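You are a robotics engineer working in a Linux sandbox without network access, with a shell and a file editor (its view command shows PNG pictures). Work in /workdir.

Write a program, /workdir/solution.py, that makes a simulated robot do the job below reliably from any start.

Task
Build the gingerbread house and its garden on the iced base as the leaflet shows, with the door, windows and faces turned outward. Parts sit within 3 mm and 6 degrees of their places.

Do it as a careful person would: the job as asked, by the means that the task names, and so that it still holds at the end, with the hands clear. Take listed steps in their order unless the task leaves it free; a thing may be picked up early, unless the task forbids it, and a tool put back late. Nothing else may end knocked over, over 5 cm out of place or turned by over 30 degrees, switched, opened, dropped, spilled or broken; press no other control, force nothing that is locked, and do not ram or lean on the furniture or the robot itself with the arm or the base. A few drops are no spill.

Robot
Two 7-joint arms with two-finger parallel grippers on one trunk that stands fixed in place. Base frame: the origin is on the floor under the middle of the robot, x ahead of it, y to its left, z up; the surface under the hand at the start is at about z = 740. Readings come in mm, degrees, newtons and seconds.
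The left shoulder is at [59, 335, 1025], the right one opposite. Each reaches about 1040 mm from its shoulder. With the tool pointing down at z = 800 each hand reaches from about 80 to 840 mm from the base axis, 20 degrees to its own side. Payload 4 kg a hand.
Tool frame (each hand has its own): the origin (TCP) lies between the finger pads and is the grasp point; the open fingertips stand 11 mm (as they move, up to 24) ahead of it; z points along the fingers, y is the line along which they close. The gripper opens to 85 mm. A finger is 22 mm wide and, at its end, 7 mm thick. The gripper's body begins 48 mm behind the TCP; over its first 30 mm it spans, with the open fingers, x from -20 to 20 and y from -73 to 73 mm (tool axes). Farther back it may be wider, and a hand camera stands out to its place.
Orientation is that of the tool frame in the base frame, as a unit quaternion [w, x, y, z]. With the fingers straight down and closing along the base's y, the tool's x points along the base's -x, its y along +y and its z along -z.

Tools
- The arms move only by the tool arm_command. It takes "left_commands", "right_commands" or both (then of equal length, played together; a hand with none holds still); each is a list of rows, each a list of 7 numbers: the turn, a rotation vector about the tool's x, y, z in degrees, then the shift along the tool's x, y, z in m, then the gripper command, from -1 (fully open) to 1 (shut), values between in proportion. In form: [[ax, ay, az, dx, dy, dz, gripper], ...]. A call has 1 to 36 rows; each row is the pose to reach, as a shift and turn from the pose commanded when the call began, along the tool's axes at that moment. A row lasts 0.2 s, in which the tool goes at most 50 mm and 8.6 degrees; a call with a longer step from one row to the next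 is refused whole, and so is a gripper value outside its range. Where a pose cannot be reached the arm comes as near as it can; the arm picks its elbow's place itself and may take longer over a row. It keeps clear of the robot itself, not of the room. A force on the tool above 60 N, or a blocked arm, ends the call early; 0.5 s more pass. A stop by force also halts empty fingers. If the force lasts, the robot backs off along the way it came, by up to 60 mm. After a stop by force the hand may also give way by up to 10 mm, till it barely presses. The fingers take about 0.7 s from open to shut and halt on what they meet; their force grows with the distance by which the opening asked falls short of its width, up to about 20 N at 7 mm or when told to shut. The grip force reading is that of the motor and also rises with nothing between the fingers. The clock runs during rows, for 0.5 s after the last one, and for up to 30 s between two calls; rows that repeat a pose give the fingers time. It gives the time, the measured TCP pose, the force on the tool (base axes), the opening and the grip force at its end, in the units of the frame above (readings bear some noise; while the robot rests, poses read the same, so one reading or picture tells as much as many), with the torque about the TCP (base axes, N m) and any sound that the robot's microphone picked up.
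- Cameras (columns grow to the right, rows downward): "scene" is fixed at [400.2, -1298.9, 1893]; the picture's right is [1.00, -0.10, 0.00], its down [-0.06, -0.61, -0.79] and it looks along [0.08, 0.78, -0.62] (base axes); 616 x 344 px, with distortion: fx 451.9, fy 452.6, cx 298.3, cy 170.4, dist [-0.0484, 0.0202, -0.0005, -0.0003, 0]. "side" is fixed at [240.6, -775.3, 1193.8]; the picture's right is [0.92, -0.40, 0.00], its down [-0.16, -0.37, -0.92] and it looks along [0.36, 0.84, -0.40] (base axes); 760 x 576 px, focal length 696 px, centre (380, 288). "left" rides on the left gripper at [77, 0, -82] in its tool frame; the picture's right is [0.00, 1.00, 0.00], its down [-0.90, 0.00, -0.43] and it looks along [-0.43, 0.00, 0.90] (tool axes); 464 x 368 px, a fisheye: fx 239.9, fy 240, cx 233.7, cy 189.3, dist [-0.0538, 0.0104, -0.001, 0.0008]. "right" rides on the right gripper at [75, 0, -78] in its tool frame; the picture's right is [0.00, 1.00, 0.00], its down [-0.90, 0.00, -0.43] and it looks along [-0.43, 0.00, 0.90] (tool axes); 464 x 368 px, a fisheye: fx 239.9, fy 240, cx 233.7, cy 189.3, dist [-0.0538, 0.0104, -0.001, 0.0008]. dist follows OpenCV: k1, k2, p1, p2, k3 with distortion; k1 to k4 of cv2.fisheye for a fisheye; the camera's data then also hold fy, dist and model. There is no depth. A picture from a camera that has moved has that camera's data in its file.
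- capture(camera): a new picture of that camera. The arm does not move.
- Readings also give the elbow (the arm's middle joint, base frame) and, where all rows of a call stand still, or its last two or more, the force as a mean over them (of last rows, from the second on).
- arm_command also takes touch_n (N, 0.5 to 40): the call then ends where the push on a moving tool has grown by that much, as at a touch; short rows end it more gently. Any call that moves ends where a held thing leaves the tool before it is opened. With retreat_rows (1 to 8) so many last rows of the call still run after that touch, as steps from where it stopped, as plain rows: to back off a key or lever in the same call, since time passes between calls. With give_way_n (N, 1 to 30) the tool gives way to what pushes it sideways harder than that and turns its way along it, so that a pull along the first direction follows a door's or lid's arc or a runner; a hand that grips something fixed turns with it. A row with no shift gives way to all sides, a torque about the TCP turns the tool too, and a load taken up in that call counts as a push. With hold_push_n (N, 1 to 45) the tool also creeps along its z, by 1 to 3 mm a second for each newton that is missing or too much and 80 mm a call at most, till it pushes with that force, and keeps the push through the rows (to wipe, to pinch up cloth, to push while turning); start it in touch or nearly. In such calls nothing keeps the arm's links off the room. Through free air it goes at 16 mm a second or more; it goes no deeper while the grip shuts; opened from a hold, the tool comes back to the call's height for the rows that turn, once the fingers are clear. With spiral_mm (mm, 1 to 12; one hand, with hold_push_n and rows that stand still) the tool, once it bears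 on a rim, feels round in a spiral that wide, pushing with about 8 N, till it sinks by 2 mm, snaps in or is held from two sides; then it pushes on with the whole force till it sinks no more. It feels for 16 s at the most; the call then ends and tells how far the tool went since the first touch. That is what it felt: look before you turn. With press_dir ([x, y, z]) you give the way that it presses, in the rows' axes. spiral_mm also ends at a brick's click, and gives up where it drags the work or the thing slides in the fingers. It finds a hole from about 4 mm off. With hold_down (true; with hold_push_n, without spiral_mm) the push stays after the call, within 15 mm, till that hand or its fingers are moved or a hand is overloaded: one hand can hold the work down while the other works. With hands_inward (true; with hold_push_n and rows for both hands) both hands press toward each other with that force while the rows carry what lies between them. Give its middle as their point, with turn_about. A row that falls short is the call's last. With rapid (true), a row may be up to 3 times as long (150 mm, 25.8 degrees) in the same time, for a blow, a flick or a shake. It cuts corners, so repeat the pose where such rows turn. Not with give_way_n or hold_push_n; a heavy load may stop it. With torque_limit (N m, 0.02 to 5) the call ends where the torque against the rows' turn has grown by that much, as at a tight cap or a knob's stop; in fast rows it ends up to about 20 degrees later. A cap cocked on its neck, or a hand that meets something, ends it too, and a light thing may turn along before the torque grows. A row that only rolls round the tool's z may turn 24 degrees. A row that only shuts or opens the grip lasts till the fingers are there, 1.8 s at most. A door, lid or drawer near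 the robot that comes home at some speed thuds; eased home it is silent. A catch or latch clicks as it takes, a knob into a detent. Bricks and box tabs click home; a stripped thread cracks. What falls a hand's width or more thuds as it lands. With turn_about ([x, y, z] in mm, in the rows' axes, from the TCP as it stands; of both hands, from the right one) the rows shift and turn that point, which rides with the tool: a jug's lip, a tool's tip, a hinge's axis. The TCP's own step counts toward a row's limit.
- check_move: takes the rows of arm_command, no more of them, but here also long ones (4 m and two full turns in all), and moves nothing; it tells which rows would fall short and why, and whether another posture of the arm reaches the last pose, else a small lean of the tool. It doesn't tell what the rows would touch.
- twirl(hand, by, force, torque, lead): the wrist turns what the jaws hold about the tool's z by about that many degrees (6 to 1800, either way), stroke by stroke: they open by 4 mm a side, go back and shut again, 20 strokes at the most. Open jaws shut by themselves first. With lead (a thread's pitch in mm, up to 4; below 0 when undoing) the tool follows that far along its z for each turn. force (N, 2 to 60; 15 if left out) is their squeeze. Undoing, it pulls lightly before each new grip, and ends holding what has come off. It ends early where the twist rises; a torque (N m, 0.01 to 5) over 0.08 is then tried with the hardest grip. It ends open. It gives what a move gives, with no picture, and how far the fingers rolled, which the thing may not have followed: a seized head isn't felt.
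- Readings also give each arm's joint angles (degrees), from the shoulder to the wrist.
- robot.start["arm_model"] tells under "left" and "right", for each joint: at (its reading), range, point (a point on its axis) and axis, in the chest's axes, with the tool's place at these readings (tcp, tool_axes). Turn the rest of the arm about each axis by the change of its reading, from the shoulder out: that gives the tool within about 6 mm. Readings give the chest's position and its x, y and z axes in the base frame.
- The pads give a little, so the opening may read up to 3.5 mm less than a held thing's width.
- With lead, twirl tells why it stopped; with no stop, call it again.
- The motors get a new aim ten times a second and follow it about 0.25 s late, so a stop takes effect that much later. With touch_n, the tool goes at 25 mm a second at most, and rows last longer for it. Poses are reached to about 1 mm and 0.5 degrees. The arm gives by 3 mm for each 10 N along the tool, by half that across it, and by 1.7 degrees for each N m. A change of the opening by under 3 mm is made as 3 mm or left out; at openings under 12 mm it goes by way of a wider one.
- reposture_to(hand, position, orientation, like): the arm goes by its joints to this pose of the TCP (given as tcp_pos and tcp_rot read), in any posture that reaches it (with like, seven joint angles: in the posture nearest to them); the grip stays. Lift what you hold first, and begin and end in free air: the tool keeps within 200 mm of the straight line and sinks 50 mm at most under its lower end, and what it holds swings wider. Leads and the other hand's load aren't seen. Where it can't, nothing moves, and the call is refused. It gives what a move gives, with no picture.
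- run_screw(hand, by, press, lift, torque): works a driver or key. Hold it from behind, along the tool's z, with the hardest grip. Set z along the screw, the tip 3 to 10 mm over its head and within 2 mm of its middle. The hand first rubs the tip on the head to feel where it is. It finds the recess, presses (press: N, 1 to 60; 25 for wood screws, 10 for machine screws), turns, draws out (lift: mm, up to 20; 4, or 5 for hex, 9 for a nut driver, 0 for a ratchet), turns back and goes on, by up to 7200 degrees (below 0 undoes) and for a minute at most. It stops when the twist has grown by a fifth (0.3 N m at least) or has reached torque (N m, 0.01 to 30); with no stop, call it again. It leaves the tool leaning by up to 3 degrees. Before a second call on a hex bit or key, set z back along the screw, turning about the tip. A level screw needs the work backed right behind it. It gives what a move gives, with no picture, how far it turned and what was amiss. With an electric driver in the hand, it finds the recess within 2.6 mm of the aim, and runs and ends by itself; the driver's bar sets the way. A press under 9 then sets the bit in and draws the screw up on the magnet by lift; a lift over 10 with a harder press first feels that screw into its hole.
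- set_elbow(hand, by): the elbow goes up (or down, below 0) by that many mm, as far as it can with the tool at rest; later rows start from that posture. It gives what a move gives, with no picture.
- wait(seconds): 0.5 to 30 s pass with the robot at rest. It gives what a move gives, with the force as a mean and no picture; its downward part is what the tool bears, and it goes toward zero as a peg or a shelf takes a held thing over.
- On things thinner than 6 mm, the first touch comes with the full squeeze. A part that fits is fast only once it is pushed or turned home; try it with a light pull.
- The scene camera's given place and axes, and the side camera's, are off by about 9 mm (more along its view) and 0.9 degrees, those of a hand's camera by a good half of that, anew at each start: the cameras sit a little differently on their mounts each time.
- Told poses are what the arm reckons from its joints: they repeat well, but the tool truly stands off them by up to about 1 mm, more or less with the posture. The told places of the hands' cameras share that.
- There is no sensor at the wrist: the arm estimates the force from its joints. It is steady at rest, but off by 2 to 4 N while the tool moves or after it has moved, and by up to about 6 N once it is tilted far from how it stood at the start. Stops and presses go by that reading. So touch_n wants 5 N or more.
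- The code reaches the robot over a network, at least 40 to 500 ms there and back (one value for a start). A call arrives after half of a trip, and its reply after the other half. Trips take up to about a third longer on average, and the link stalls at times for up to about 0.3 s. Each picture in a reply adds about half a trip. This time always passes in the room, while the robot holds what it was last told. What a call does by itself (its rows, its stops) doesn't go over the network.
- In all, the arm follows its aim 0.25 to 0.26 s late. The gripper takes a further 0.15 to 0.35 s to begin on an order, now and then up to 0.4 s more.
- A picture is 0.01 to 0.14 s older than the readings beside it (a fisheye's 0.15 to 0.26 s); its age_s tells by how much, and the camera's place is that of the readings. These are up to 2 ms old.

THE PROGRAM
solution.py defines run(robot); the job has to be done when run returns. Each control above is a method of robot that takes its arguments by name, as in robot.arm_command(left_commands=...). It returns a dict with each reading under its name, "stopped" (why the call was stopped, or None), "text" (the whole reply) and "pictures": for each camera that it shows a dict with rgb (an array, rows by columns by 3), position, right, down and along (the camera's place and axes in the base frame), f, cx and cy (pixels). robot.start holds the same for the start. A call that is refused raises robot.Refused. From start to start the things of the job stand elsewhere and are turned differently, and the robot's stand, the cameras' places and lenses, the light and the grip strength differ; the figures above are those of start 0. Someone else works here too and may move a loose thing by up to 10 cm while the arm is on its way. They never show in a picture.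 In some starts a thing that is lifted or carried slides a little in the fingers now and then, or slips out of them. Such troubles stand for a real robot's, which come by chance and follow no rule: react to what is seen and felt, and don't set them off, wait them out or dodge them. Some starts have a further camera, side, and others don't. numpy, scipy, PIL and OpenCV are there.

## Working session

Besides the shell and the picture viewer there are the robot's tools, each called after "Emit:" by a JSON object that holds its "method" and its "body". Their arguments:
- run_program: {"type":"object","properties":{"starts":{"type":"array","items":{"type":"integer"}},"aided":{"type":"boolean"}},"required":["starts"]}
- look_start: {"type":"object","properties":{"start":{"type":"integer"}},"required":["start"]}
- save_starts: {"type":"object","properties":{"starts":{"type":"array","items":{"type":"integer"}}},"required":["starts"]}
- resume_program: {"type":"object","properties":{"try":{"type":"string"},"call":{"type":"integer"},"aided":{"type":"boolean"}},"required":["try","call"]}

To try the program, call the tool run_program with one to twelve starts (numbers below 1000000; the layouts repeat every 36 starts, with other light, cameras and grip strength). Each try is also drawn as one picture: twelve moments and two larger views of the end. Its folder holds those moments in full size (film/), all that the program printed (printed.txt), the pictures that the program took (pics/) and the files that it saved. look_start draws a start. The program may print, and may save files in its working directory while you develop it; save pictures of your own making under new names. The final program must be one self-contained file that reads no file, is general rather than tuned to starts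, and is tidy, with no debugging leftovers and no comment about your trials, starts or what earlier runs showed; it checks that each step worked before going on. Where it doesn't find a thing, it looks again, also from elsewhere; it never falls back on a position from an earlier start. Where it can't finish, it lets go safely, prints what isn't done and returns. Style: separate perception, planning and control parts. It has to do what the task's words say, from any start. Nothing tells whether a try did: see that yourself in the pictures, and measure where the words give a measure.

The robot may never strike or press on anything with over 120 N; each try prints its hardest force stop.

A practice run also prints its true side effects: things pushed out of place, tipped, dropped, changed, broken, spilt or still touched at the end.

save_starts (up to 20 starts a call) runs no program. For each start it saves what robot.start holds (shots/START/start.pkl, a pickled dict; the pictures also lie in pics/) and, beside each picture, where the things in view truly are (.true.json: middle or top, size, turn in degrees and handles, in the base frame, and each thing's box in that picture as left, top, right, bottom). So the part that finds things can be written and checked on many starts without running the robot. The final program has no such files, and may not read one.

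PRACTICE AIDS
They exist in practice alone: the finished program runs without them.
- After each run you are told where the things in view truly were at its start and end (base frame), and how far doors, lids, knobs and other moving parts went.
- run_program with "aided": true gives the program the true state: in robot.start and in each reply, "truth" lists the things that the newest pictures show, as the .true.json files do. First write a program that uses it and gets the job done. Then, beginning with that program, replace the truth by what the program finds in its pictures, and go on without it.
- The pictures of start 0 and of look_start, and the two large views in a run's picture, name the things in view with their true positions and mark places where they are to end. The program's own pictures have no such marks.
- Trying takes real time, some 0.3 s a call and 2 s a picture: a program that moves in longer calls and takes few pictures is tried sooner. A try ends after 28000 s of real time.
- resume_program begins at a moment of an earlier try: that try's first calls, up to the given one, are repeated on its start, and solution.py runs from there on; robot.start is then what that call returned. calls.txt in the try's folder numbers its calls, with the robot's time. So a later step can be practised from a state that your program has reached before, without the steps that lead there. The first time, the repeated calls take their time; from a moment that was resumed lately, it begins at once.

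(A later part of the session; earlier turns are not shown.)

Emit:
{"method": "run_program", "body": {"starts": [108,109,110,111,112,113,114,115,116,117,118,119], "aided": true}}

```text
start 108: the program ran to its end; ended at 1256 s after 513 calls; force stops 0; side effects: none; picture: runs/056_start108/film.png
truly, at the start (base frame, mm): iced gingerbread base middle [510.0, 38.0, 755.0], turned 178.0 degrees; gingerbread wall middle [612.0, 354.0, 783.0], turned -87.0 degrees; gingerbread wall middle [660.0, 357.0, 783.0], turned -87.0 degrees; gingerbread door gable middle [708.0, 359.0, 813.0], turned -87.0 degrees; gingerbread window gable middle [755.0, 362.0, 813.0], turned -87.0 degrees; gingerbread fence middle [620.0, -184.0, 770.0], turned -93.0 degrees; gingerbread fence middle [614.0, -288.0, 770.0], turned -93.0 degrees; gingerbread man middle [686.0, -169.0, 787.0], turned -93.0 degrees; snowman cookie middle [682.0, -244.0, 781.0], turned -93.0 degrees; forked tree cookie middle [750.0, -191.0, 790.0], turned -93.0 degrees; pointed tree cookie middle [744.0, -295.0, 794.0], turned -93.0 degrees; gingerbread roof middle [371.0, 241.0, 753.0], turned 89.0 degrees; candy cane middle [658.0, -323.0, 784.0], turned -93.0 degrees; gingerbread roof middle [403.0, -272.0, 753.0], turned -164.0 degrees; candy cane middle [698.0, -325.0, 784.0], turned -93.0 degrees; candle holder middle [547.0, -595.0, 766.0], turned -90.0 degrees
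truly, at the end (base frame, mm): iced gingerbread base middle [437.0, 14.0, 748.0], turned 175.0 degrees; gingerbread wall middle [414.0, -20.0, 793.0], turned -95.0 degrees; gingerbread wall middle [513.0, -26.0, 793.0], turned 85.0 degrees; gingerbread door gable middle [468.0, 27.0, 811.0], turned 176.0 degrees; gingerbread window gable middle [459.0, -73.0, 811.0], turned -4.0 degrees; gingerbread fence middle [552.0, 97.0, 768.0], turned 175.0 degrees; gingerbread fence middle [337.0, 116.0, 768.0], turned 175.0 degrees; gingerbread man middle [404.0, 89.0, 785.0], turned 175.0 degrees; snowman cookie middle [336.0, 58.0, 779.0], turned 175.0 degrees; forked tree cookie middle [328.0, -27.0, 788.0], turned 174.0 degrees; pointed tree cookie middle [328.0, -26.0, 804.0], turned -95.0 degrees; gingerbread roof middle [513.0, -27.0, 854.0], turned -5.0 degrees; candy cane middle [446.0, 93.0, 782.0], turned 175.0 degrees; gingerbread roof middle [415.0, -20.0, 854.0], turned 175.0 degrees; candy cane middle [514.0, 88.0, 782.0], turned -3.0 degrees; peppermint stick middle [464.0, -23.0, 884.0], turned 175.0 degrees

start 109: the program ran to its end; ended at 161 s after 60 calls; force stops 0; side effects: none; picture: runs/056_start109/film.png
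truly, at the start (base frame, mm): iced gingerbread base middle [532.0, -42.0, 748.0], turned 15.0 degrees; gingerbread wall middle [625.0, 242.0, 783.0], turned -90.0 degrees; gingerbread wall middle [673.0, 242.0, 783.0], turned -90.0 degrees; gingerbread door gable middle [721.0, 242.0, 813.0], turned -90.0 degrees; gingerbread window gable middle [769.0, 242.0, 813.0], turned -90.0 degrees; gingerbread fence middle [601.0, -281.0, 770.0], turned -83.0 degrees; gingerbread fence middle [614.0, -384.0, 770.0], turned -83.0 degrees; gingerbread man middle [664.0, -255.0, 787.0], turned -83.0 degrees; snowman cookie middle [673.0, -330.0, 781.0], turned -83.0 degrees; forked tree cookie middle [730.0, -265.0, 790.0], turned -83.0 degrees; pointed tree cookie middle [743.0, -368.0, 794.0], turned -83.0 degrees; gingerbread roof middle [424.0, 220.0, 753.0], turned -11.0 degrees; candy cane middle [663.0, -411.0, 784.0], turned -83.0 degrees; gingerbread roof middle [386.0, -393.0, 753.0], turned 86.0 degrees; candy cane middle [702.0, -406.0, 784.0], turned -83.0 degrees; peppermint stick middle [826.0, 267.0, 745.0], turned 23.0 degrees
truly, at the end (base frame, mm): iced gingerbread base middle [532.0, -42.0, 748.0], turned 15.0 degrees; gingerbread wall middle [625.0, 242.0, 783.0], turned -90.0 degrees; gingerbread wall middle [673.0, 242.0, 783.0], turned -90.0 degrees; gingerbread door gable middle [721.0, 242.0, 813.0], turned -90.0 degrees; gingerbread window gable middle [769.0, 242.0, 813.0], turned -90.0 degrees; gingerbread fence middle [601.0, -281.0, 770.0], turned -83.0 degrees; gingerbread fence middle [614.0, -384.0, 770.0], turned -83.0 degrees; gingerbread man middle [664.0, -255.0, 787.0], turned -83.0 degrees; snowman cookie middle [673.0, -330.0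, 781.0], turned -83.0 degrees; forked tree cookie middle [730.0, -265.0, 790.0], turned -83.0 degrees; pointed tree cookie middle [743.0, -368.0, 794.0], turned -83.0 degrees; gingerbread roof middle [424.0, 220.0, 753.0], turned -11.0 degrees; candy cane middle [663.0, -411.0, 784.0], turned -83.0 degrees; gingerbread roof middle [386.0, -393.0, 753.0], turned 86.0 degrees; candy cane middle [702.0, -406.0, 784.0], turned -83.0 degrees; peppermint stick middle [826.0, 267.0, 745.0], turned 23.0 degrees
Stopped: the peppermint stick was not found. Not done: door gable, window gable, right wall, left wall, right roof, left roof, gingerbread man, snowman, forked tree, peppermint stick, right fence, left fence, pointed tree, right cane, left cane.

start 110: the program ran to its end; ended at 841 s after 401 calls; force stops 0; side effects: none; picture: runs/056_start110/film.png
truly, at the start (base frame, mm): iced gingerbread base middle [534.0, 52.0, 748.0], turned 10.0 degrees; gingerbread wall middle [617.0, 439.0, 783.0], turned -95.0 degrees; gingerbread wall middle [665.0, 435.0, 783.0], turned -95.0 degrees; gingerbread door gable middle [712.0, 431.0, 813.0], turned -95.0 degrees; gingerbread window gable middle [760.0, 427.0, 813.0], turned -95.0 degrees; gingerbread fence middle [623.0, -152.0, 770.0], turned -92.0 degrees; gingerbread fence middle [620.0, -256.0, 770.0], turned -92.0 degrees; gingerbread man middle [689.0, -137.0, 787.0], turned -92.0 degrees; snowman cookie middle [686.0, -211.0, 781.0], turned -92.0 degrees; forked tree cookie middle [753.0, -157.0, 790.0], turned -92.0 degrees; pointed tree cookie middle [750.0, -260.0, 794.0], turned -92.0 degrees; gingerbread roof middle [402.0, 323.0, 753.0], turned -174.0 degrees; candy cane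 middle [664.0, -290.0, 784.0], turned -92.0 degrees; gingerbread roof middle [424.0, -207.0, 753.0], turned -61.0 degrees; candy cane middle [704.0, -291.0, 784.0], turned -92.0 degrees; peppermint stick middle [615.0, 66.0, 761.0], turned -3.0 degrees
truly, at the end (base frame, mm): iced gingerbread base middle [534.0, 51.0, 748.0], turned 10.0 degrees; gingerbread wall middle [449.0, 73.0, 793.0], turned -80.0 degrees; gingerbread wall middle [547.0, 90.0, 793.0], turned 100.0 degrees; gingerbread door gable middle [506.0, 32.0, 811.0], turned 10.0 degrees; gingerbread window gable middle [489.0, 130.0, 811.0], turned -170.0 degrees; gingerbread fence middle [656.0, -21.0, 768.0], turned 10.0 degrees; gingerbread fence middle [443.0, -58.0, 768.0], turned 9.0 degrees; gingerbread man middle [586.0, -12.0, 785.0], turned 10.0 degrees; snowman cookie middle [643.0, 35.0, 779.0], turned 10.0 degrees; forked tree cookie middle [628.0, 119.0, 788.0], turned 10.0 degrees; pointed tree cookie middle [628.0, 119.0, 804.0], turned -80.0 degrees; gingerbread roof middle [449.0, 73.0, 854.0], turned -170.0 degrees; candy cane middle [546.0, -28.0, 782.0], turned 10.0 degrees; gingerbread roof middle [546.0, 89.0, 854.0], turned 10.0 degrees; candy cane middle [478.0, -39.0, 782.0], turned -170.0 degrees; peppermint stick middle [498.0, 82.0, 884.0], turned 10.0 degrees
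Setback: the first roof does not go in.
Setback: the first roof slipped out of the hand.

start 111: the program ran to its end; ended at 779 s after 318 calls; force stops 0; side effects: none; picture: runs/056_start111/film.png
truly, at the start (base frame, mm): iced gingerbread base middle [498.0, 71.0, 748.0], turned 169.0 degrees; gingerbread wall middle [609.0, 374.0, 783.0], turned -88.0 degrees; gingerbread wall middle [657.0, 376.0, 783.0], turned -88.0 degrees; gingerbread door gable middle [705.0, 377.0, 813.0], turned -88.0 degrees; gingerbread window gable middle [753.0, 379.0, 813.0], turned -88.0 degrees; gingerbread fence middle [618.0, -227.0, 770.0], turned -86.0 degrees; gingerbread fence middle [626.0, -331.0, 770.0], turned -86.0 degrees; gingerbread man middle [681.0, -204.0, 787.0], turned -86.0 degrees; snowman cookie middle [687.0, -279.0, 781.0], turned -86.0 degrees; forked tree cookie middle [747.0, -217.0, 790.0], turned -86.0 degrees; pointed tree cookie middle [756.0, -321.0, 794.0], turned -86.0 degrees; gingerbread roof middle [421.0, 347.0, 753.0], turned 5.0 degrees; candy cane middle [673.0, -360.0, 784.0], turned -86.0 degrees; gingerbread roof middle [371.0, -225.0, 753.0], turned 10.0 degrees; candy cane middle [713.0, -356.0, 784.0], turned -86.0 degrees; peppermint stick middle [751.0, 87.0, 745.0], turned -163.0 degrees
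truly, at the end (base frame, mm): iced gingerbread base middle [498.0, 71.0, 748.0], turned 169.0 degrees; gingerbread wall middle [472.0, 40.0, 793.0], turned -101.0 degrees; gingerbread wall middle [569.0, 22.0, 793.0], turned 79.0 degrees; gingerbread door gable middle [530.0, 80.0, 811.0], turned 169.0 degrees; gingerbread window gable middle [511.0, -18.0, 811.0], turned -11.0 degrees; gingerbread fence middle [622.0, 141.0, 768.0], turned 169.0 degrees; gingerbread fence middle [409.0, 182.0, 768.0], turned 169.0 degrees; gingerbread man middle [472.0, 149.0, 785.0], turned 169.0 degrees; snowman cookie middle [402.0, 125.0, 779.0], turned 169.0 degrees; forked tree cookie middle [386.0, 42.0, 788.0], turned 169.0 degrees; pointed tree cookie middle [386.0, 42.0, 804.0], turned -101.0 degrees; gingerbread roof middle [569.0, 22.0, 854.0], turned -11.0 degrees; candy cane middle [515.0, 148.0, 782.0], turned 169.0 degrees; gingerbread roof middle [473.0, 40.0, 854.0], turned 169.0 degrees; candy cane middle [583.0, 136.0, 782.0], turned -9.0 degrees; peppermint stick middle [521.0, 31.0, 884.0], turned -11.0 degrees
Setback: the peppermint stick slipped out of the hand.

start 112: the program ran to its end; ended at 815 s after 345 calls; force stops 0; side effects: none; picture: runs/056_start112/film.png
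truly, at the start (base frame, mm): iced gingerbread base middle [507.0, 30.0, 754.0], turned -178.0 degrees; gingerbread wall middle [657.0, 327.0, 783.0], turned -86.0 degrees; gingerbread wall middle [705.0, 330.0, 783.0], turned -86.0 degrees; gingerbread door gable middle [753.0, 334.0, 813.0], turned -86.0 degrees; gingerbread window gable middle [801.0, 337.0, 813.0], turned -86.0 degrees; gingerbread fence middle [640.0, -193.0, 770.0], turned -75.0 degrees; gingerbread fence middle [667.0, -293.0, 770.0], turned -75.0 degrees; gingerbread man middle [698.0, -159.0, 787.0], turned -75.0 degrees; snowman cookie middle [717.0, -231.0, 781.0], turned -75.0 degrees; forked tree cookie middle [766.0, -160.0, 790.0], turned -75.0 degrees; pointed tree cookie middle [792.0, -260.0, 794.0], turned -75.0 degrees; gingerbread roof middle [498.0, 423.0, 753.0], turned -111.0 degrees; candy cane middle [718.0, -313.0, 784.0], turned -75.0 degrees; gingerbread roof middle [485.0, -286.0, 753.0], turned 145.0 degrees; candy cane middle [757.0, -303.0, 784.0], turned -75.0 degrees; peppermint stick middle [481.0, 162.0, 745.0], turned 153.0 degrees
truly, at the end (base frame, mm): iced gingerbread base middle [449.0, -13.0, 748.0], turned -180.0 degrees; gingerbread wall middle [429.0, -48.0, 793.0], turned -90.0 degrees; gingerbread wall middle [530.0, -48.0, 793.0], turned 90.0 degrees; gingerbread door gable middle [479.0, 2.0, 811.0], turned -180.0 degrees; gingerbread window gable middle [480.0, -98.0, 811.0], turned 0.0 degrees; gingerbread fence middle [557.0, 80.0, 768.0], turned -180.0 degrees; gingerbread fence middle [340.0, 78.0, 768.0], turned -180.0 degrees; gingerbread man middle [409.0, 59.0, 785.0], turned -180.0 degrees; snowman cookie middle [344.0, 22.0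, 779.0], turned -180.0 degrees; forked tree cookie middle [344.0, -63.0, 788.0], turned -180.0 degrees; pointed tree cookie middle [344.0, -63.0, 804.0], turned 90.0 degrees; gingerbread roof middle [529.0, -47.0, 854.0], turned 0.0 degrees; candy cane middle [450.0, 67.0, 782.0], turned -179.0 degrees; gingerbread roof middle [430.0, -48.0, 854.0], turned -180.0 degrees; candy cane middle [519.0, 68.0, 782.0], turned 2.0 degrees; peppermint stick middle [479.0, -48.0, 884.0], turned 0.0 degrees

start 113: the program ran to its end; ended at 777 s after 342 calls; force stops 0; side effects: none; picture: runs/056_start113/film.png
truly, at the start (base frame, mm): iced gingerbread base middle [569.0, -1.0, 748.0], turned 4.0 degrees; gingerbread wall middle [637.0, 394.0, 783.0], turned -97.0 degrees; gingerbread wall middle [685.0, 388.0, 783.0], turned -97.0 degrees; gingerbread door gable middle [732.0, 382.0, 813.0], turned -97.0 degrees; gingerbread window gable middle [780.0, 376.0, 813.0], turned -97.0 degrees; gingerbread fence middle [670.0, -235.0, 770.0], turned -95.0 degrees; gingerbread fence middle [661.0, -339.0, 770.0], turned -95.0 degrees; gingerbread man middle [737.0, -223.0, 787.0], turned -95.0 degrees; snowman cookie middle [730.0, -297.0, 781.0], turned -95.0 degrees; forked tree cookie middle [800.0, -246.0, 790.0], turned -95.0 degrees; pointed tree cookie middle [791.0, -350.0, 794.0], turned -95.0 degrees; gingerbread roof middle [483.0, 346.0, 753.0], turned 95.0 degrees; candy cane middle [703.0, -375.0, 784.0], turned -95.0 degrees; gingerbread roof middle [479.0, -266.0, 753.0], turned 50.0 degrees; candy cane middle [743.0, -378.0, 784.0], turned -95.0 degrees; peppermint stick middle [586.0, 150.0, 745.0], turned 108.0 degrees
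truly, at the end (base frame, mm): iced gingerbread base middle [569.0, -1.0, 748.0], turned 4.0 degrees; gingerbread wall middle [487.0, 28.0, 793.0], turned -86.0 degrees; gingerbread wall middle [587.0, 36.0, 793.0], turned 94.0 degrees; gingerbread door gable middle [541.0, -18.0, 811.0], turned 4.0 degrees; gingerbread window gable middle [533.0, 82.0, 811.0], turned -176.0 degrees; gingerbread fence middle [683.0, -85.0, 768.0], turned 4.0 degrees; gingerbread fence middle [469.0, -101.0, 768.0], turned 4.0 degrees; gingerbread man middle [614.0, -70.0, 785.0], turned 4.0 degrees; snowman cookie middle [677.0, -28.0, 779.0], turned 4.0 degrees; forked tree cookie middle [670.0, 57.0, 788.0], turned 5.0 degrees; pointed tree cookie middle [671.0, 57.0, 804.0], turned -85.0 degrees; gingerbread roof middle [586.0, 36.0, 854.0], turned 4.0 degrees; candy cane middle [620.0, -102.0, 752.0], turned -110.0 degrees; gingerbread roof middle [488.0, 29.0, 854.0], turned -176.0 degrees; candy cane middle [505.0, -87.0, 782.0], turned -176.0 degrees; peppermint stick middle [537.0, 32.0, 884.0], turned 4.0 degrees
The right cane could not be confirmed in its place.

start 114: the program ran to its end; ended at 835 s after 335 calls; force stops 0; side effects: none; picture: runs/056_start114/film.png
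truly, at the start (base frame, mm): iced gingerbread base middle [646.0, 99.0, 748.0], turned -91.0 degrees; gingerbread wall middle [656.0, 405.0, 783.0], turned -85.0 degrees; gingerbread wall middle [704.0, 409.0, 783.0], turned -85.0 degrees; gingerbread door gable middle [752.0, 413.0, 813.0], turned -85.0 degrees; gingerbread window gable middle [800.0, 418.0, 813.0], turned -85.0 degrees; gingerbread fence middle [670.0, -192.0, 770.0], turned -91.0 degrees; gingerbread fence middle [668.0, -296.0, 770.0], turned -91.0 degrees; gingerbread man middle [735.0, -176.0, 787.0], turned -91.0 degrees; snowman cookie middle [734.0, -251.0, 781.0], turned -91.0 degrees; forked tree cookie middle [800.0, -195.0, 790.0], turned -91.0 degrees; pointed tree cookie middle [798.0, -299.0, 794.0], turned -91.0 degrees; gingerbread roof middle [433.0, 338.0, 753.0], turned 79.0 degrees; candy cane middle [712.0, -330.0, 784.0], turned -91.0 degrees; gingerbread roof middle [531.0, -201.0, 753.0], turned -155.0 degrees; candy cane middle [752.0, -330.0, 784.0], turned -91.0 degrees; peppermint stick middle [597.0, 185.0, 761.0], turned 141.0 degrees
truly, at the end (base frame, mm): iced gingerbread base middle [646.0, 99.0, 748.0], turned -91.0 degrees; gingerbread wall middle [680.0, 79.0, 793.0], turned -1.0 degrees; gingerbread wall middle [683.0, 179.0, 793.0], turned 179.0 degrees; gingerbread door gable middle [631.0, 130.0, 811.0], turned -92.0 degrees; gingerbread window gable middle [731.0, 127.0, 811.0], turned 88.0 degrees; gingerbread fence middle [556.0, 209.0, 768.0], turned -91.0 degrees; gingerbread fence middle [551.0, -7.0, 768.0], turned -92.0 degrees; gingerbread man middle [573.0, 61.0, 785.0], turned -91.0 degrees; snowman cookie middle [609.0, -5.0, 779.0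], turned -91.0 degrees; forked tree cookie middle [694.0, -7.0, 788.0], turned -91.0 degrees; pointed tree cookie middle [694.0, -7.0, 804.0], turned -1.0 degrees; gingerbread roof middle [679.0, 80.0, 854.0], turned -91.0 degrees; candy cane middle [567.0, 171.0, 782.0], turned 93.0 degrees; gingerbread roof middle [682.0, 178.0, 854.0], turned 89.0 degrees; candy cane middle [566.0, 102.0, 782.0], turned -91.0 degrees; peppermint stick middle [682.0, 129.0, 884.0], turned -91.0 degrees

start 115: the program ran to its end; ended at 800 s after 341 calls; force stops 0; side effects: none; picture: runs/056_start115/film.png
truly, at the start (base frame, mm): iced gingerbread base middle [456.0, -13.0, 748.0], turned 27.0 degrees; gingerbread wall middle [616.0, 305.0, 783.0], turned -92.0 degrees; gingerbread wall middle [664.0, 304.0, 783.0], turned -92.0 degrees; gingerbread door gable middle [712.0, 302.0, 813.0], turned -92.0 degrees; gingerbread window gable middle [760.0, 301.0, 813.0], turned -92.0 degrees; gingerbread fence middle [664.0, -289.0, 770.0], turned -97.0 degrees; gingerbread fence middle [652.0, -393.0, 770.0], turned -97.0 degrees; gingerbread man middle [730.0, -279.0, 787.0], turned -97.0 degrees; snowman cookie middle [722.0, -354.0, 781.0], turned -97.0 degrees; forked tree cookie middle [793.0, -304.0, 790.0], turned -97.0 degrees; pointed tree cookie middle [781.0, -408.0, 794.0], turned -97.0 degrees; gingerbread roof middle [349.0, 263.0, 753.0], turned 97.0 degrees; candy cane middle [693.0, -430.0, 784.0], turned -97.0 degrees; gingerbread roof middle [384.0, -318.0, 753.0], turned 6.0 degrees; candy cane middle [732.0, -435.0, 784.0], turned -97.0 degrees; peppermint stick middle [442.0, -16.0, 761.0], turned 40.0 degrees
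truly, at the end (base frame, mm): iced gingerbread base middle [456.0, -13.0, 748.0], turned 27.0 degrees; gingerbread wall middle [369.0, -17.0, 793.0], turned -63.0 degrees; gingerbread wall middle [459.0, 27.0, 793.0], turned 116.0 degrees; gingerbread door gable middle [436.0, -40.0, 811.0], turned 26.0 degrees; gingerbread window gable middle [391.0, 49.0, 811.0], turned -154.0 degrees; gingerbread fence middle [593.0, -47.0, 768.0], turned 27.0 degrees; gingerbread fence middle [401.0, -144.0, 768.0], turned 27.0 degrees; gingerbread man middle [524.0, -59.0, 785.0], turned 27.0 degrees; snowman cookie middle [565.0, 3.0, 779.0], turned 27.0 degrees; forked tree cookie middle [526.0, 79.0, 788.0], turned 27.0 degrees; pointed tree cookie middle [526.0, 79.0, 804.0], turned -63.0 degrees; gingerbread roof middle [370.0, -18.0, 854.0], turned -153.0 degrees; candy cane middle [490.0, -85.0, 782.0], turned 26.0 degrees; gingerbread roof middle [458.0, 26.0, 854.0], turned 27.0 degrees; candy cane middle [430.0, -117.0, 782.0], turned -148.0 degrees; peppermint stick middle [413.0, 5.0, 884.0], turned 27.0 degrees

start 116: the program ran to its end; ended at 718 s after 337 calls; force stops 0; side effects: none; picture: runs/056_start116/film.png
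truly, at the start (base frame, mm): iced gingerbread base middle [562.0, 20.0, 748.0], turned -3.0 degrees; gingerbread wall middle [625.0, 342.0, 783.0], turned -90.0 degrees; gingerbread wall middle [673.0, 342.0, 783.0], turned -90.0 degrees; gingerbread door gable middle [721.0, 342.0, 813.0], turned -90.0 degrees; gingerbread window gable middle [769.0, 342.0, 813.0], turned -90.0 degrees; gingerbread fence middle [616.0, -222.0, 770.0], turned -85.0 degrees; gingerbread fence middle [626.0, -325.0, 770.0], turned -85.0 degrees; gingerbread man middle [679.0, -198.0, 787.0], turned -85.0 degrees; snowman cookie middle [686.0, -273.0, 781.0], turned -85.0 degrees; forked tree cookie middle [746.0, -210.0, 790.0], turned -85.0 degrees; pointed tree cookie middle [755.0, -314.0, 794.0], turned -85.0 degrees; gingerbread roof middle [490.0, 406.0, 753.0], turned 16.0 degrees; candy cane middle [673.0, -354.0, 784.0], turned -85.0 degrees; gingerbread roof middle [423.0, -347.0, 753.0], turned 33.0 degrees; candy cane middle [713.0, -350.0, 784.0], turned -85.0 degrees; peppermint stick middle [486.0, 177.0, 754.0], turned -152.0 degrees
truly, at the end (base frame, mm): iced gingerbread base middle [562.0, 19.0, 748.0], turned -3.0 degrees; gingerbread wall middle [485.0, 59.0, 793.0], turned -94.0 degrees; gingerbread wall middle [585.0, 54.0, 793.0], turned 86.0 degrees; gingerbread door gable middle [532.0, 6.0, 811.0], turned -3.0 degrees; gingerbread window gable middle [538.0, 106.0, 811.0], turned 177.0 degrees; gingerbread fence middle [664.0, -79.0, 768.0], turned -3.0 degrees; gingerbread fence middle [449.0, -66.0, 768.0], turned -4.0 degrees; gingerbread man middle [598.0, -55.0, 785.0], turned -3.0 degrees; snowman cookie middle [665.0, -22.0, 779.0], turned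 -3.0 degrees; forked tree cookie middle [670.0, 63.0, 788.0], turned -4.0 degrees; pointed tree cookie middle [670.0, 63.0, 804.0], turned 86.0 degrees; gingerbread roof middle [584.0, 53.0, 854.0], turned -4.0 degrees; candy cane middle [556.0, -61.0, 782.0], turned -3.0 degrees; gingerbread roof middle [486.0, 59.0, 854.0], turned 176.0 degrees; candy cane middle [487.0, -55.0, 782.0], turned 173.0 degrees; peppermint stick middle [535.0, 56.0, 884.0], turned -4.0 degrees

start 117: the program ran to its end; ended at 575 s after 231 calls; force stops 0; side effects: none; picture: runs/056_start117/film.png
truly, at the start (base frame, mm): iced gingerbread base middle [489.0, 54.0, 748.0], turned 161.0 degrees; gingerbread wall middle [619.0, 375.0, 783.0], turned -87.0 degrees; gingerbread wall middle [667.0, 377.0, 783.0], turned -87.0 degrees; gingerbread door gable middle [715.0, 380.0, 813.0], turned -87.0 degrees; gingerbread window gable middle [763.0, 382.0, 813.0], turned -87.0 degrees; gingerbread fence middle [639.0, -258.0, 770.0], turned -77.0 degrees; gingerbread fence middle [662.0, -359.0, 770.0], turned -77.0 degrees; gingerbread man middle [698.0, -226.0, 787.0], turned -77.0 degrees; snowman cookie middle [715.0, -299.0, 781.0], turned -77.0 degrees; forked tree cookie middle [766.0, -229.0, 790.0], turned -77.0 degrees; pointed tree cookie middle [789.0, -330.0, 794.0], turned -77.0 degrees; gingerbread roof middle [453.0, 357.0, 753.0], turned 12.0 degrees; candy cane middle [713.0, -381.0, 784.0], turned -77.0 degrees; gingerbread roof middle [410.0, -210.0, 753.0], turned 112.0 degrees; candy cane middle [752.0, -372.0, 784.0], turned -77.0 degrees; peppermint stick middle [603.0, 45.0, 761.0], turned -175.0 degrees
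truly, at the end (base frame, mm): iced gingerbread base middle [485.0, 50.0, 748.0], turned 161.0 degrees; gingerbread wall middle [456.0, 22.0, 793.0], turned -109.0 degrees; gingerbread wall middle [551.0, -8.0, 793.0], turned 71.0 degrees; gingerbread door gable middle [519.0, 54.0, 811.0], turned 161.0 degrees; gingerbread window gable middle [487.0, -40.0, 811.0], turned -19.0 degrees; gingerbread fence middle [639.0, -258.0, 770.0], turned -77.0 degrees; gingerbread fence middle [662.0, -359.0, 770.0], turned -77.0 degrees; gingerbread man middle [698.0, -226.0, 787.0], turned -77.0 degrees; snowman cookie middle [715.0, -299.0, 781.0], turned -77.0 degrees; forked tree cookie middle [766.0, -229.0, 790.0], turned -77.0 degrees; pointed tree cookie middle [789.0, -330.0, 794.0], turned -77.0 degrees; gingerbread roof middle [453.0, 357.0, 753.0], turned 12.0 degrees; candy cane middle [713.0, -381.0, 784.0], turned -77.0 degrees; gingerbread roof middle [410.0, -210.0, 753.0], turned 112.0 degrees; candy cane middle [752.0, -372.0, 784.0], turned -77.0 degrees; peppermint stick middle [740.0, -39.0, 745.0], turned -180.0 degrees
Setback: the second roof was not in its place.
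Setback: the first roof was not in its place.
Setback: the second roof was not in its place.
Setback: the second roof was not in its place.
Setback: the second roof was not in its place.
Setback: the second roof was not in its place.
Stopped: the second roof was not in its place. Not done: right roof, left roof, gingerbread man, snowman, forked tree, peppermint stick, right fence, left fence, pointed tree, right cane, left cane.

start 118: the program ran to its end; ended at 796 s after 341 calls; force stops 0; side effects: none; picture: runs/056_start118/film.png
truly, at the start (base frame, mm): iced gingerbread base middle [525.0, 106.0, 748.0], turned -6.0 degrees; gingerbread wall middle [605.0, 400.0, 783.0], turned -82.0 degrees; gingerbread wall middle [653.0, 407.0, 783.0], turned -82.0 degrees; gingerbread door gable middle [700.0, 414.0, 813.0], turned -82.0 degrees; gingerbread window gable middle [748.0, 421.0, 813.0], turned -82.0 degrees; gingerbread fence middle [616.0, -128.0, 770.0], turned -107.0 degrees; gingerbread fence middle [587.0, -227.0, 770.0], turned -107.0 degrees; gingerbread man middle [684.0, -129.0, 787.0], turned -107.0 degrees; snowman cookie middle [662.0, -201.0, 781.0], turned -107.0 degrees; forked tree cookie middle [741.0, -164.0, 790.0], turned -107.0 degrees; pointed tree cookie middle [711.0, -264.0, 794.0], turned -107.0 degrees; gingerbread roof middle [403.0, 416.0, 753.0], turned 125.0 degrees; candy cane middle [621.0, -271.0, 784.0], turned -107.0 degrees; gingerbread roof middle [426.0, -222.0, 753.0], turned 155.0 degrees; candy cane middle [659.0, -282.0, 784.0], turned -107.0 degrees; peppermint stick middle [634.0, 258.0, 745.0], turned -64.0 degrees
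truly, at the end (base frame, mm): iced gingerbread base middle [525.0, 106.0, 748.0], turned -6.0 degrees; gingerbread wall middle [448.0, 149.0, 793.0], turned -96.0 degrees; gingerbread wall middle [548.0, 140.0, 793.0], turned 84.0 degrees; gingerbread door gable middle [494.0, 94.0, 811.0], turned -5.0 degrees; gingerbread window gable middle [503.0, 194.0, 811.0], turned 175.0 degrees; gingerbread fence middle [623.0, 4.0, 768.0], turned -6.0 degrees; gingerbread fence middle [408.0, 25.0, 768.0], turned -6.0 degrees; gingerbread man middle [558.0, 30.0, 785.0], turned -6.0 degrees; snowman cookie middle [626.0, 61.0, 779.0], turned -5.0 degrees; forked tree cookie middle [635.0, 146.0, 788.0], turned -6.0 degrees; pointed tree cookie middle [635.0, 146.0, 804.0], turned -96.0 degrees; gingerbread roof middle [547.0, 139.0, 854.0], turned -6.0 degrees; candy cane middle [447.0, 34.0, 782.0], turned 177.0 degrees; gingerbread roof middle [450.0, 149.0, 854.0], turned 174.0 degrees; candy cane middle [516.0, 26.0, 782.0], turned -7.0 degrees; peppermint stick middle [499.0, 146.0, 884.0], turned 174.0 degrees

start 119: the program ran to its end; ended at 845 s after 360 calls; force stops 0; side effects: none; picture: runs/056_start119/film.png
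truly, at the start (base frame, mm): iced gingerbread base middle [625.0, -12.0, 748.0], turned -87.0 degrees; gingerbread wall middle [701.0, 334.0, 783.0], turned -88.0 degrees; gingerbread wall middle [749.0, 335.0, 783.0], turned -88.0 degrees; gingerbread door gable middle [797.0, 337.0, 813.0], turned -88.0 degrees; gingerbread window gable middle [845.0, 338.0, 813.0], turned -88.0 degrees; gingerbread fence middle [661.0, -260.0, 770.0], turned -109.0 degrees; gingerbread fence middle [627.0, -358.0, 770.0], turned -109.0 degrees; gingerbread man middle [728.0, -264.0, 787.0], turned -109.0 degrees; snowman cookie middle [704.0, -335.0, 781.0], turned -109.0 degrees; forked tree cookie middle [784.0, -302.0, 790.0], turned -109.0 degrees; pointed tree cookie middle [750.0, -400.0, 794.0], turned -109.0 degrees; gingerbread roof middle [467.0, 309.0, 753.0], turned -41.0 degrees; candy cane middle [659.0, -404.0, 784.0], turned -109.0 degrees; gingerbread roof middle [449.0, -334.0, 753.0], turned -170.0 degrees; candy cane middle [697.0, -416.0, 784.0], turned -109.0 degrees; peppermint stick middle [567.0, 110.0, 761.0], turned -104.0 degrees
truly, at the end (base frame, mm): iced gingerbread base middle [559.0, -6.0, 748.0], turned -88.0 degrees; gingerbread wall middle [594.0, -25.0, 793.0], turned 3.0 degrees; gingerbread wall middle [590.0, 75.0, 793.0], turned -178.0 degrees; gingerbread door gable middle [542.0, 23.0, 811.0], turned -88.0 degrees; gingerbread window gable middle [642.0, 27.0, 811.0], turned 92.0 degrees; gingerbread fence middle [471.0, -117.0, 768.0], turned -87.0 degrees; gingerbread fence middle [463.0, 98.0, 768.0], turned -87.0 degrees; gingerbread man middle [489.0, -49.0, 785.0], turned -88.0 degrees; snowman cookie middle [528.0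, -112.0, 779.0], turned -88.0 degrees; forked tree cookie middle [613.0, -109.0, 788.0], turned -88.0 degrees; pointed tree cookie middle [613.0, -109.0, 804.0], turned 2.0 degrees; gingerbread roof middle [591.0, 75.0, 854.0], turned 92.0 degrees; candy cane middle [479.0, -8.0, 782.0], turned -86.0 degrees; gingerbread roof middle [594.0, -24.0, 854.0], turned -88.0 degrees; candy cane middle [476.0, 61.0, 782.0], turned 93.0 degrees; peppermint stick middle [593.0, 25.0, 884.0], turned -88.0 degrees
Setback: the peppermint stick slipped out of the hand.
```

```bash
cd /workdir && ls && ls runs | tail -15 && cat dev/sm.sh && cat dev/lg.sh && wc -l src/*.py
```

```text
dev
log.txt
mont.py
pics
runs
shots
sol.py
solution.py
src
src_bak_ctx5
src_bak_ctx6
src_bak_ctx7
src_bak_ctx8
src_bak_ctx9
src_old1
src_old2
start0
tab.py
v
053_start92
054_start78
055_start78
056_start108
056_start109
056_start110
056_start111
056_start112
056_start113
056_start114
056_start115
056_start116
056_start117
056_start118
056_start119
#!/bin/bash
# summary of runs: sm.sh RUN [pattern]
for d in runs/$1*; do echo "== $d"; grep -E "${2:-DONE|SAY|END|Trouble|Setback|Error|!!}" $d/log.txt | sed -e 's/  */ /g' -e 's/\[ /[/g' -e 's/; the commanded.*//' -e 's/the force on the tool changed by as much as was asked/touch/' | cut -c1-${W:-140}; done
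#!/bin/bash
# condensed log: lg.sh run [from-pattern] [lines]
sed -n "/${2:-PICK}/,\$p" runs/$1*/log.txt | grep -v -E "text:|!! call|${X:-zzz}" | sed -e 's/ j \[.*\] tw/ tw/' -e 's/  */ /g' -e 's/\[ /[/g' -e 's/ t [0-9.]*//' -e 's/stopped in row \([0-9]*\).*/STOP\1/' -e 's/-0\. /0 /g' -e 's/0\. /0 /g' | cut -c1-${W:-150} | head -${3:-60}
   280 src/1_geometry.py
   177 src/2_kit.py
   543 src/3_perception.py
   578 src/4_planning.py
   144 src/5_control.py
   379 src/6_job.py
  2101 total
```

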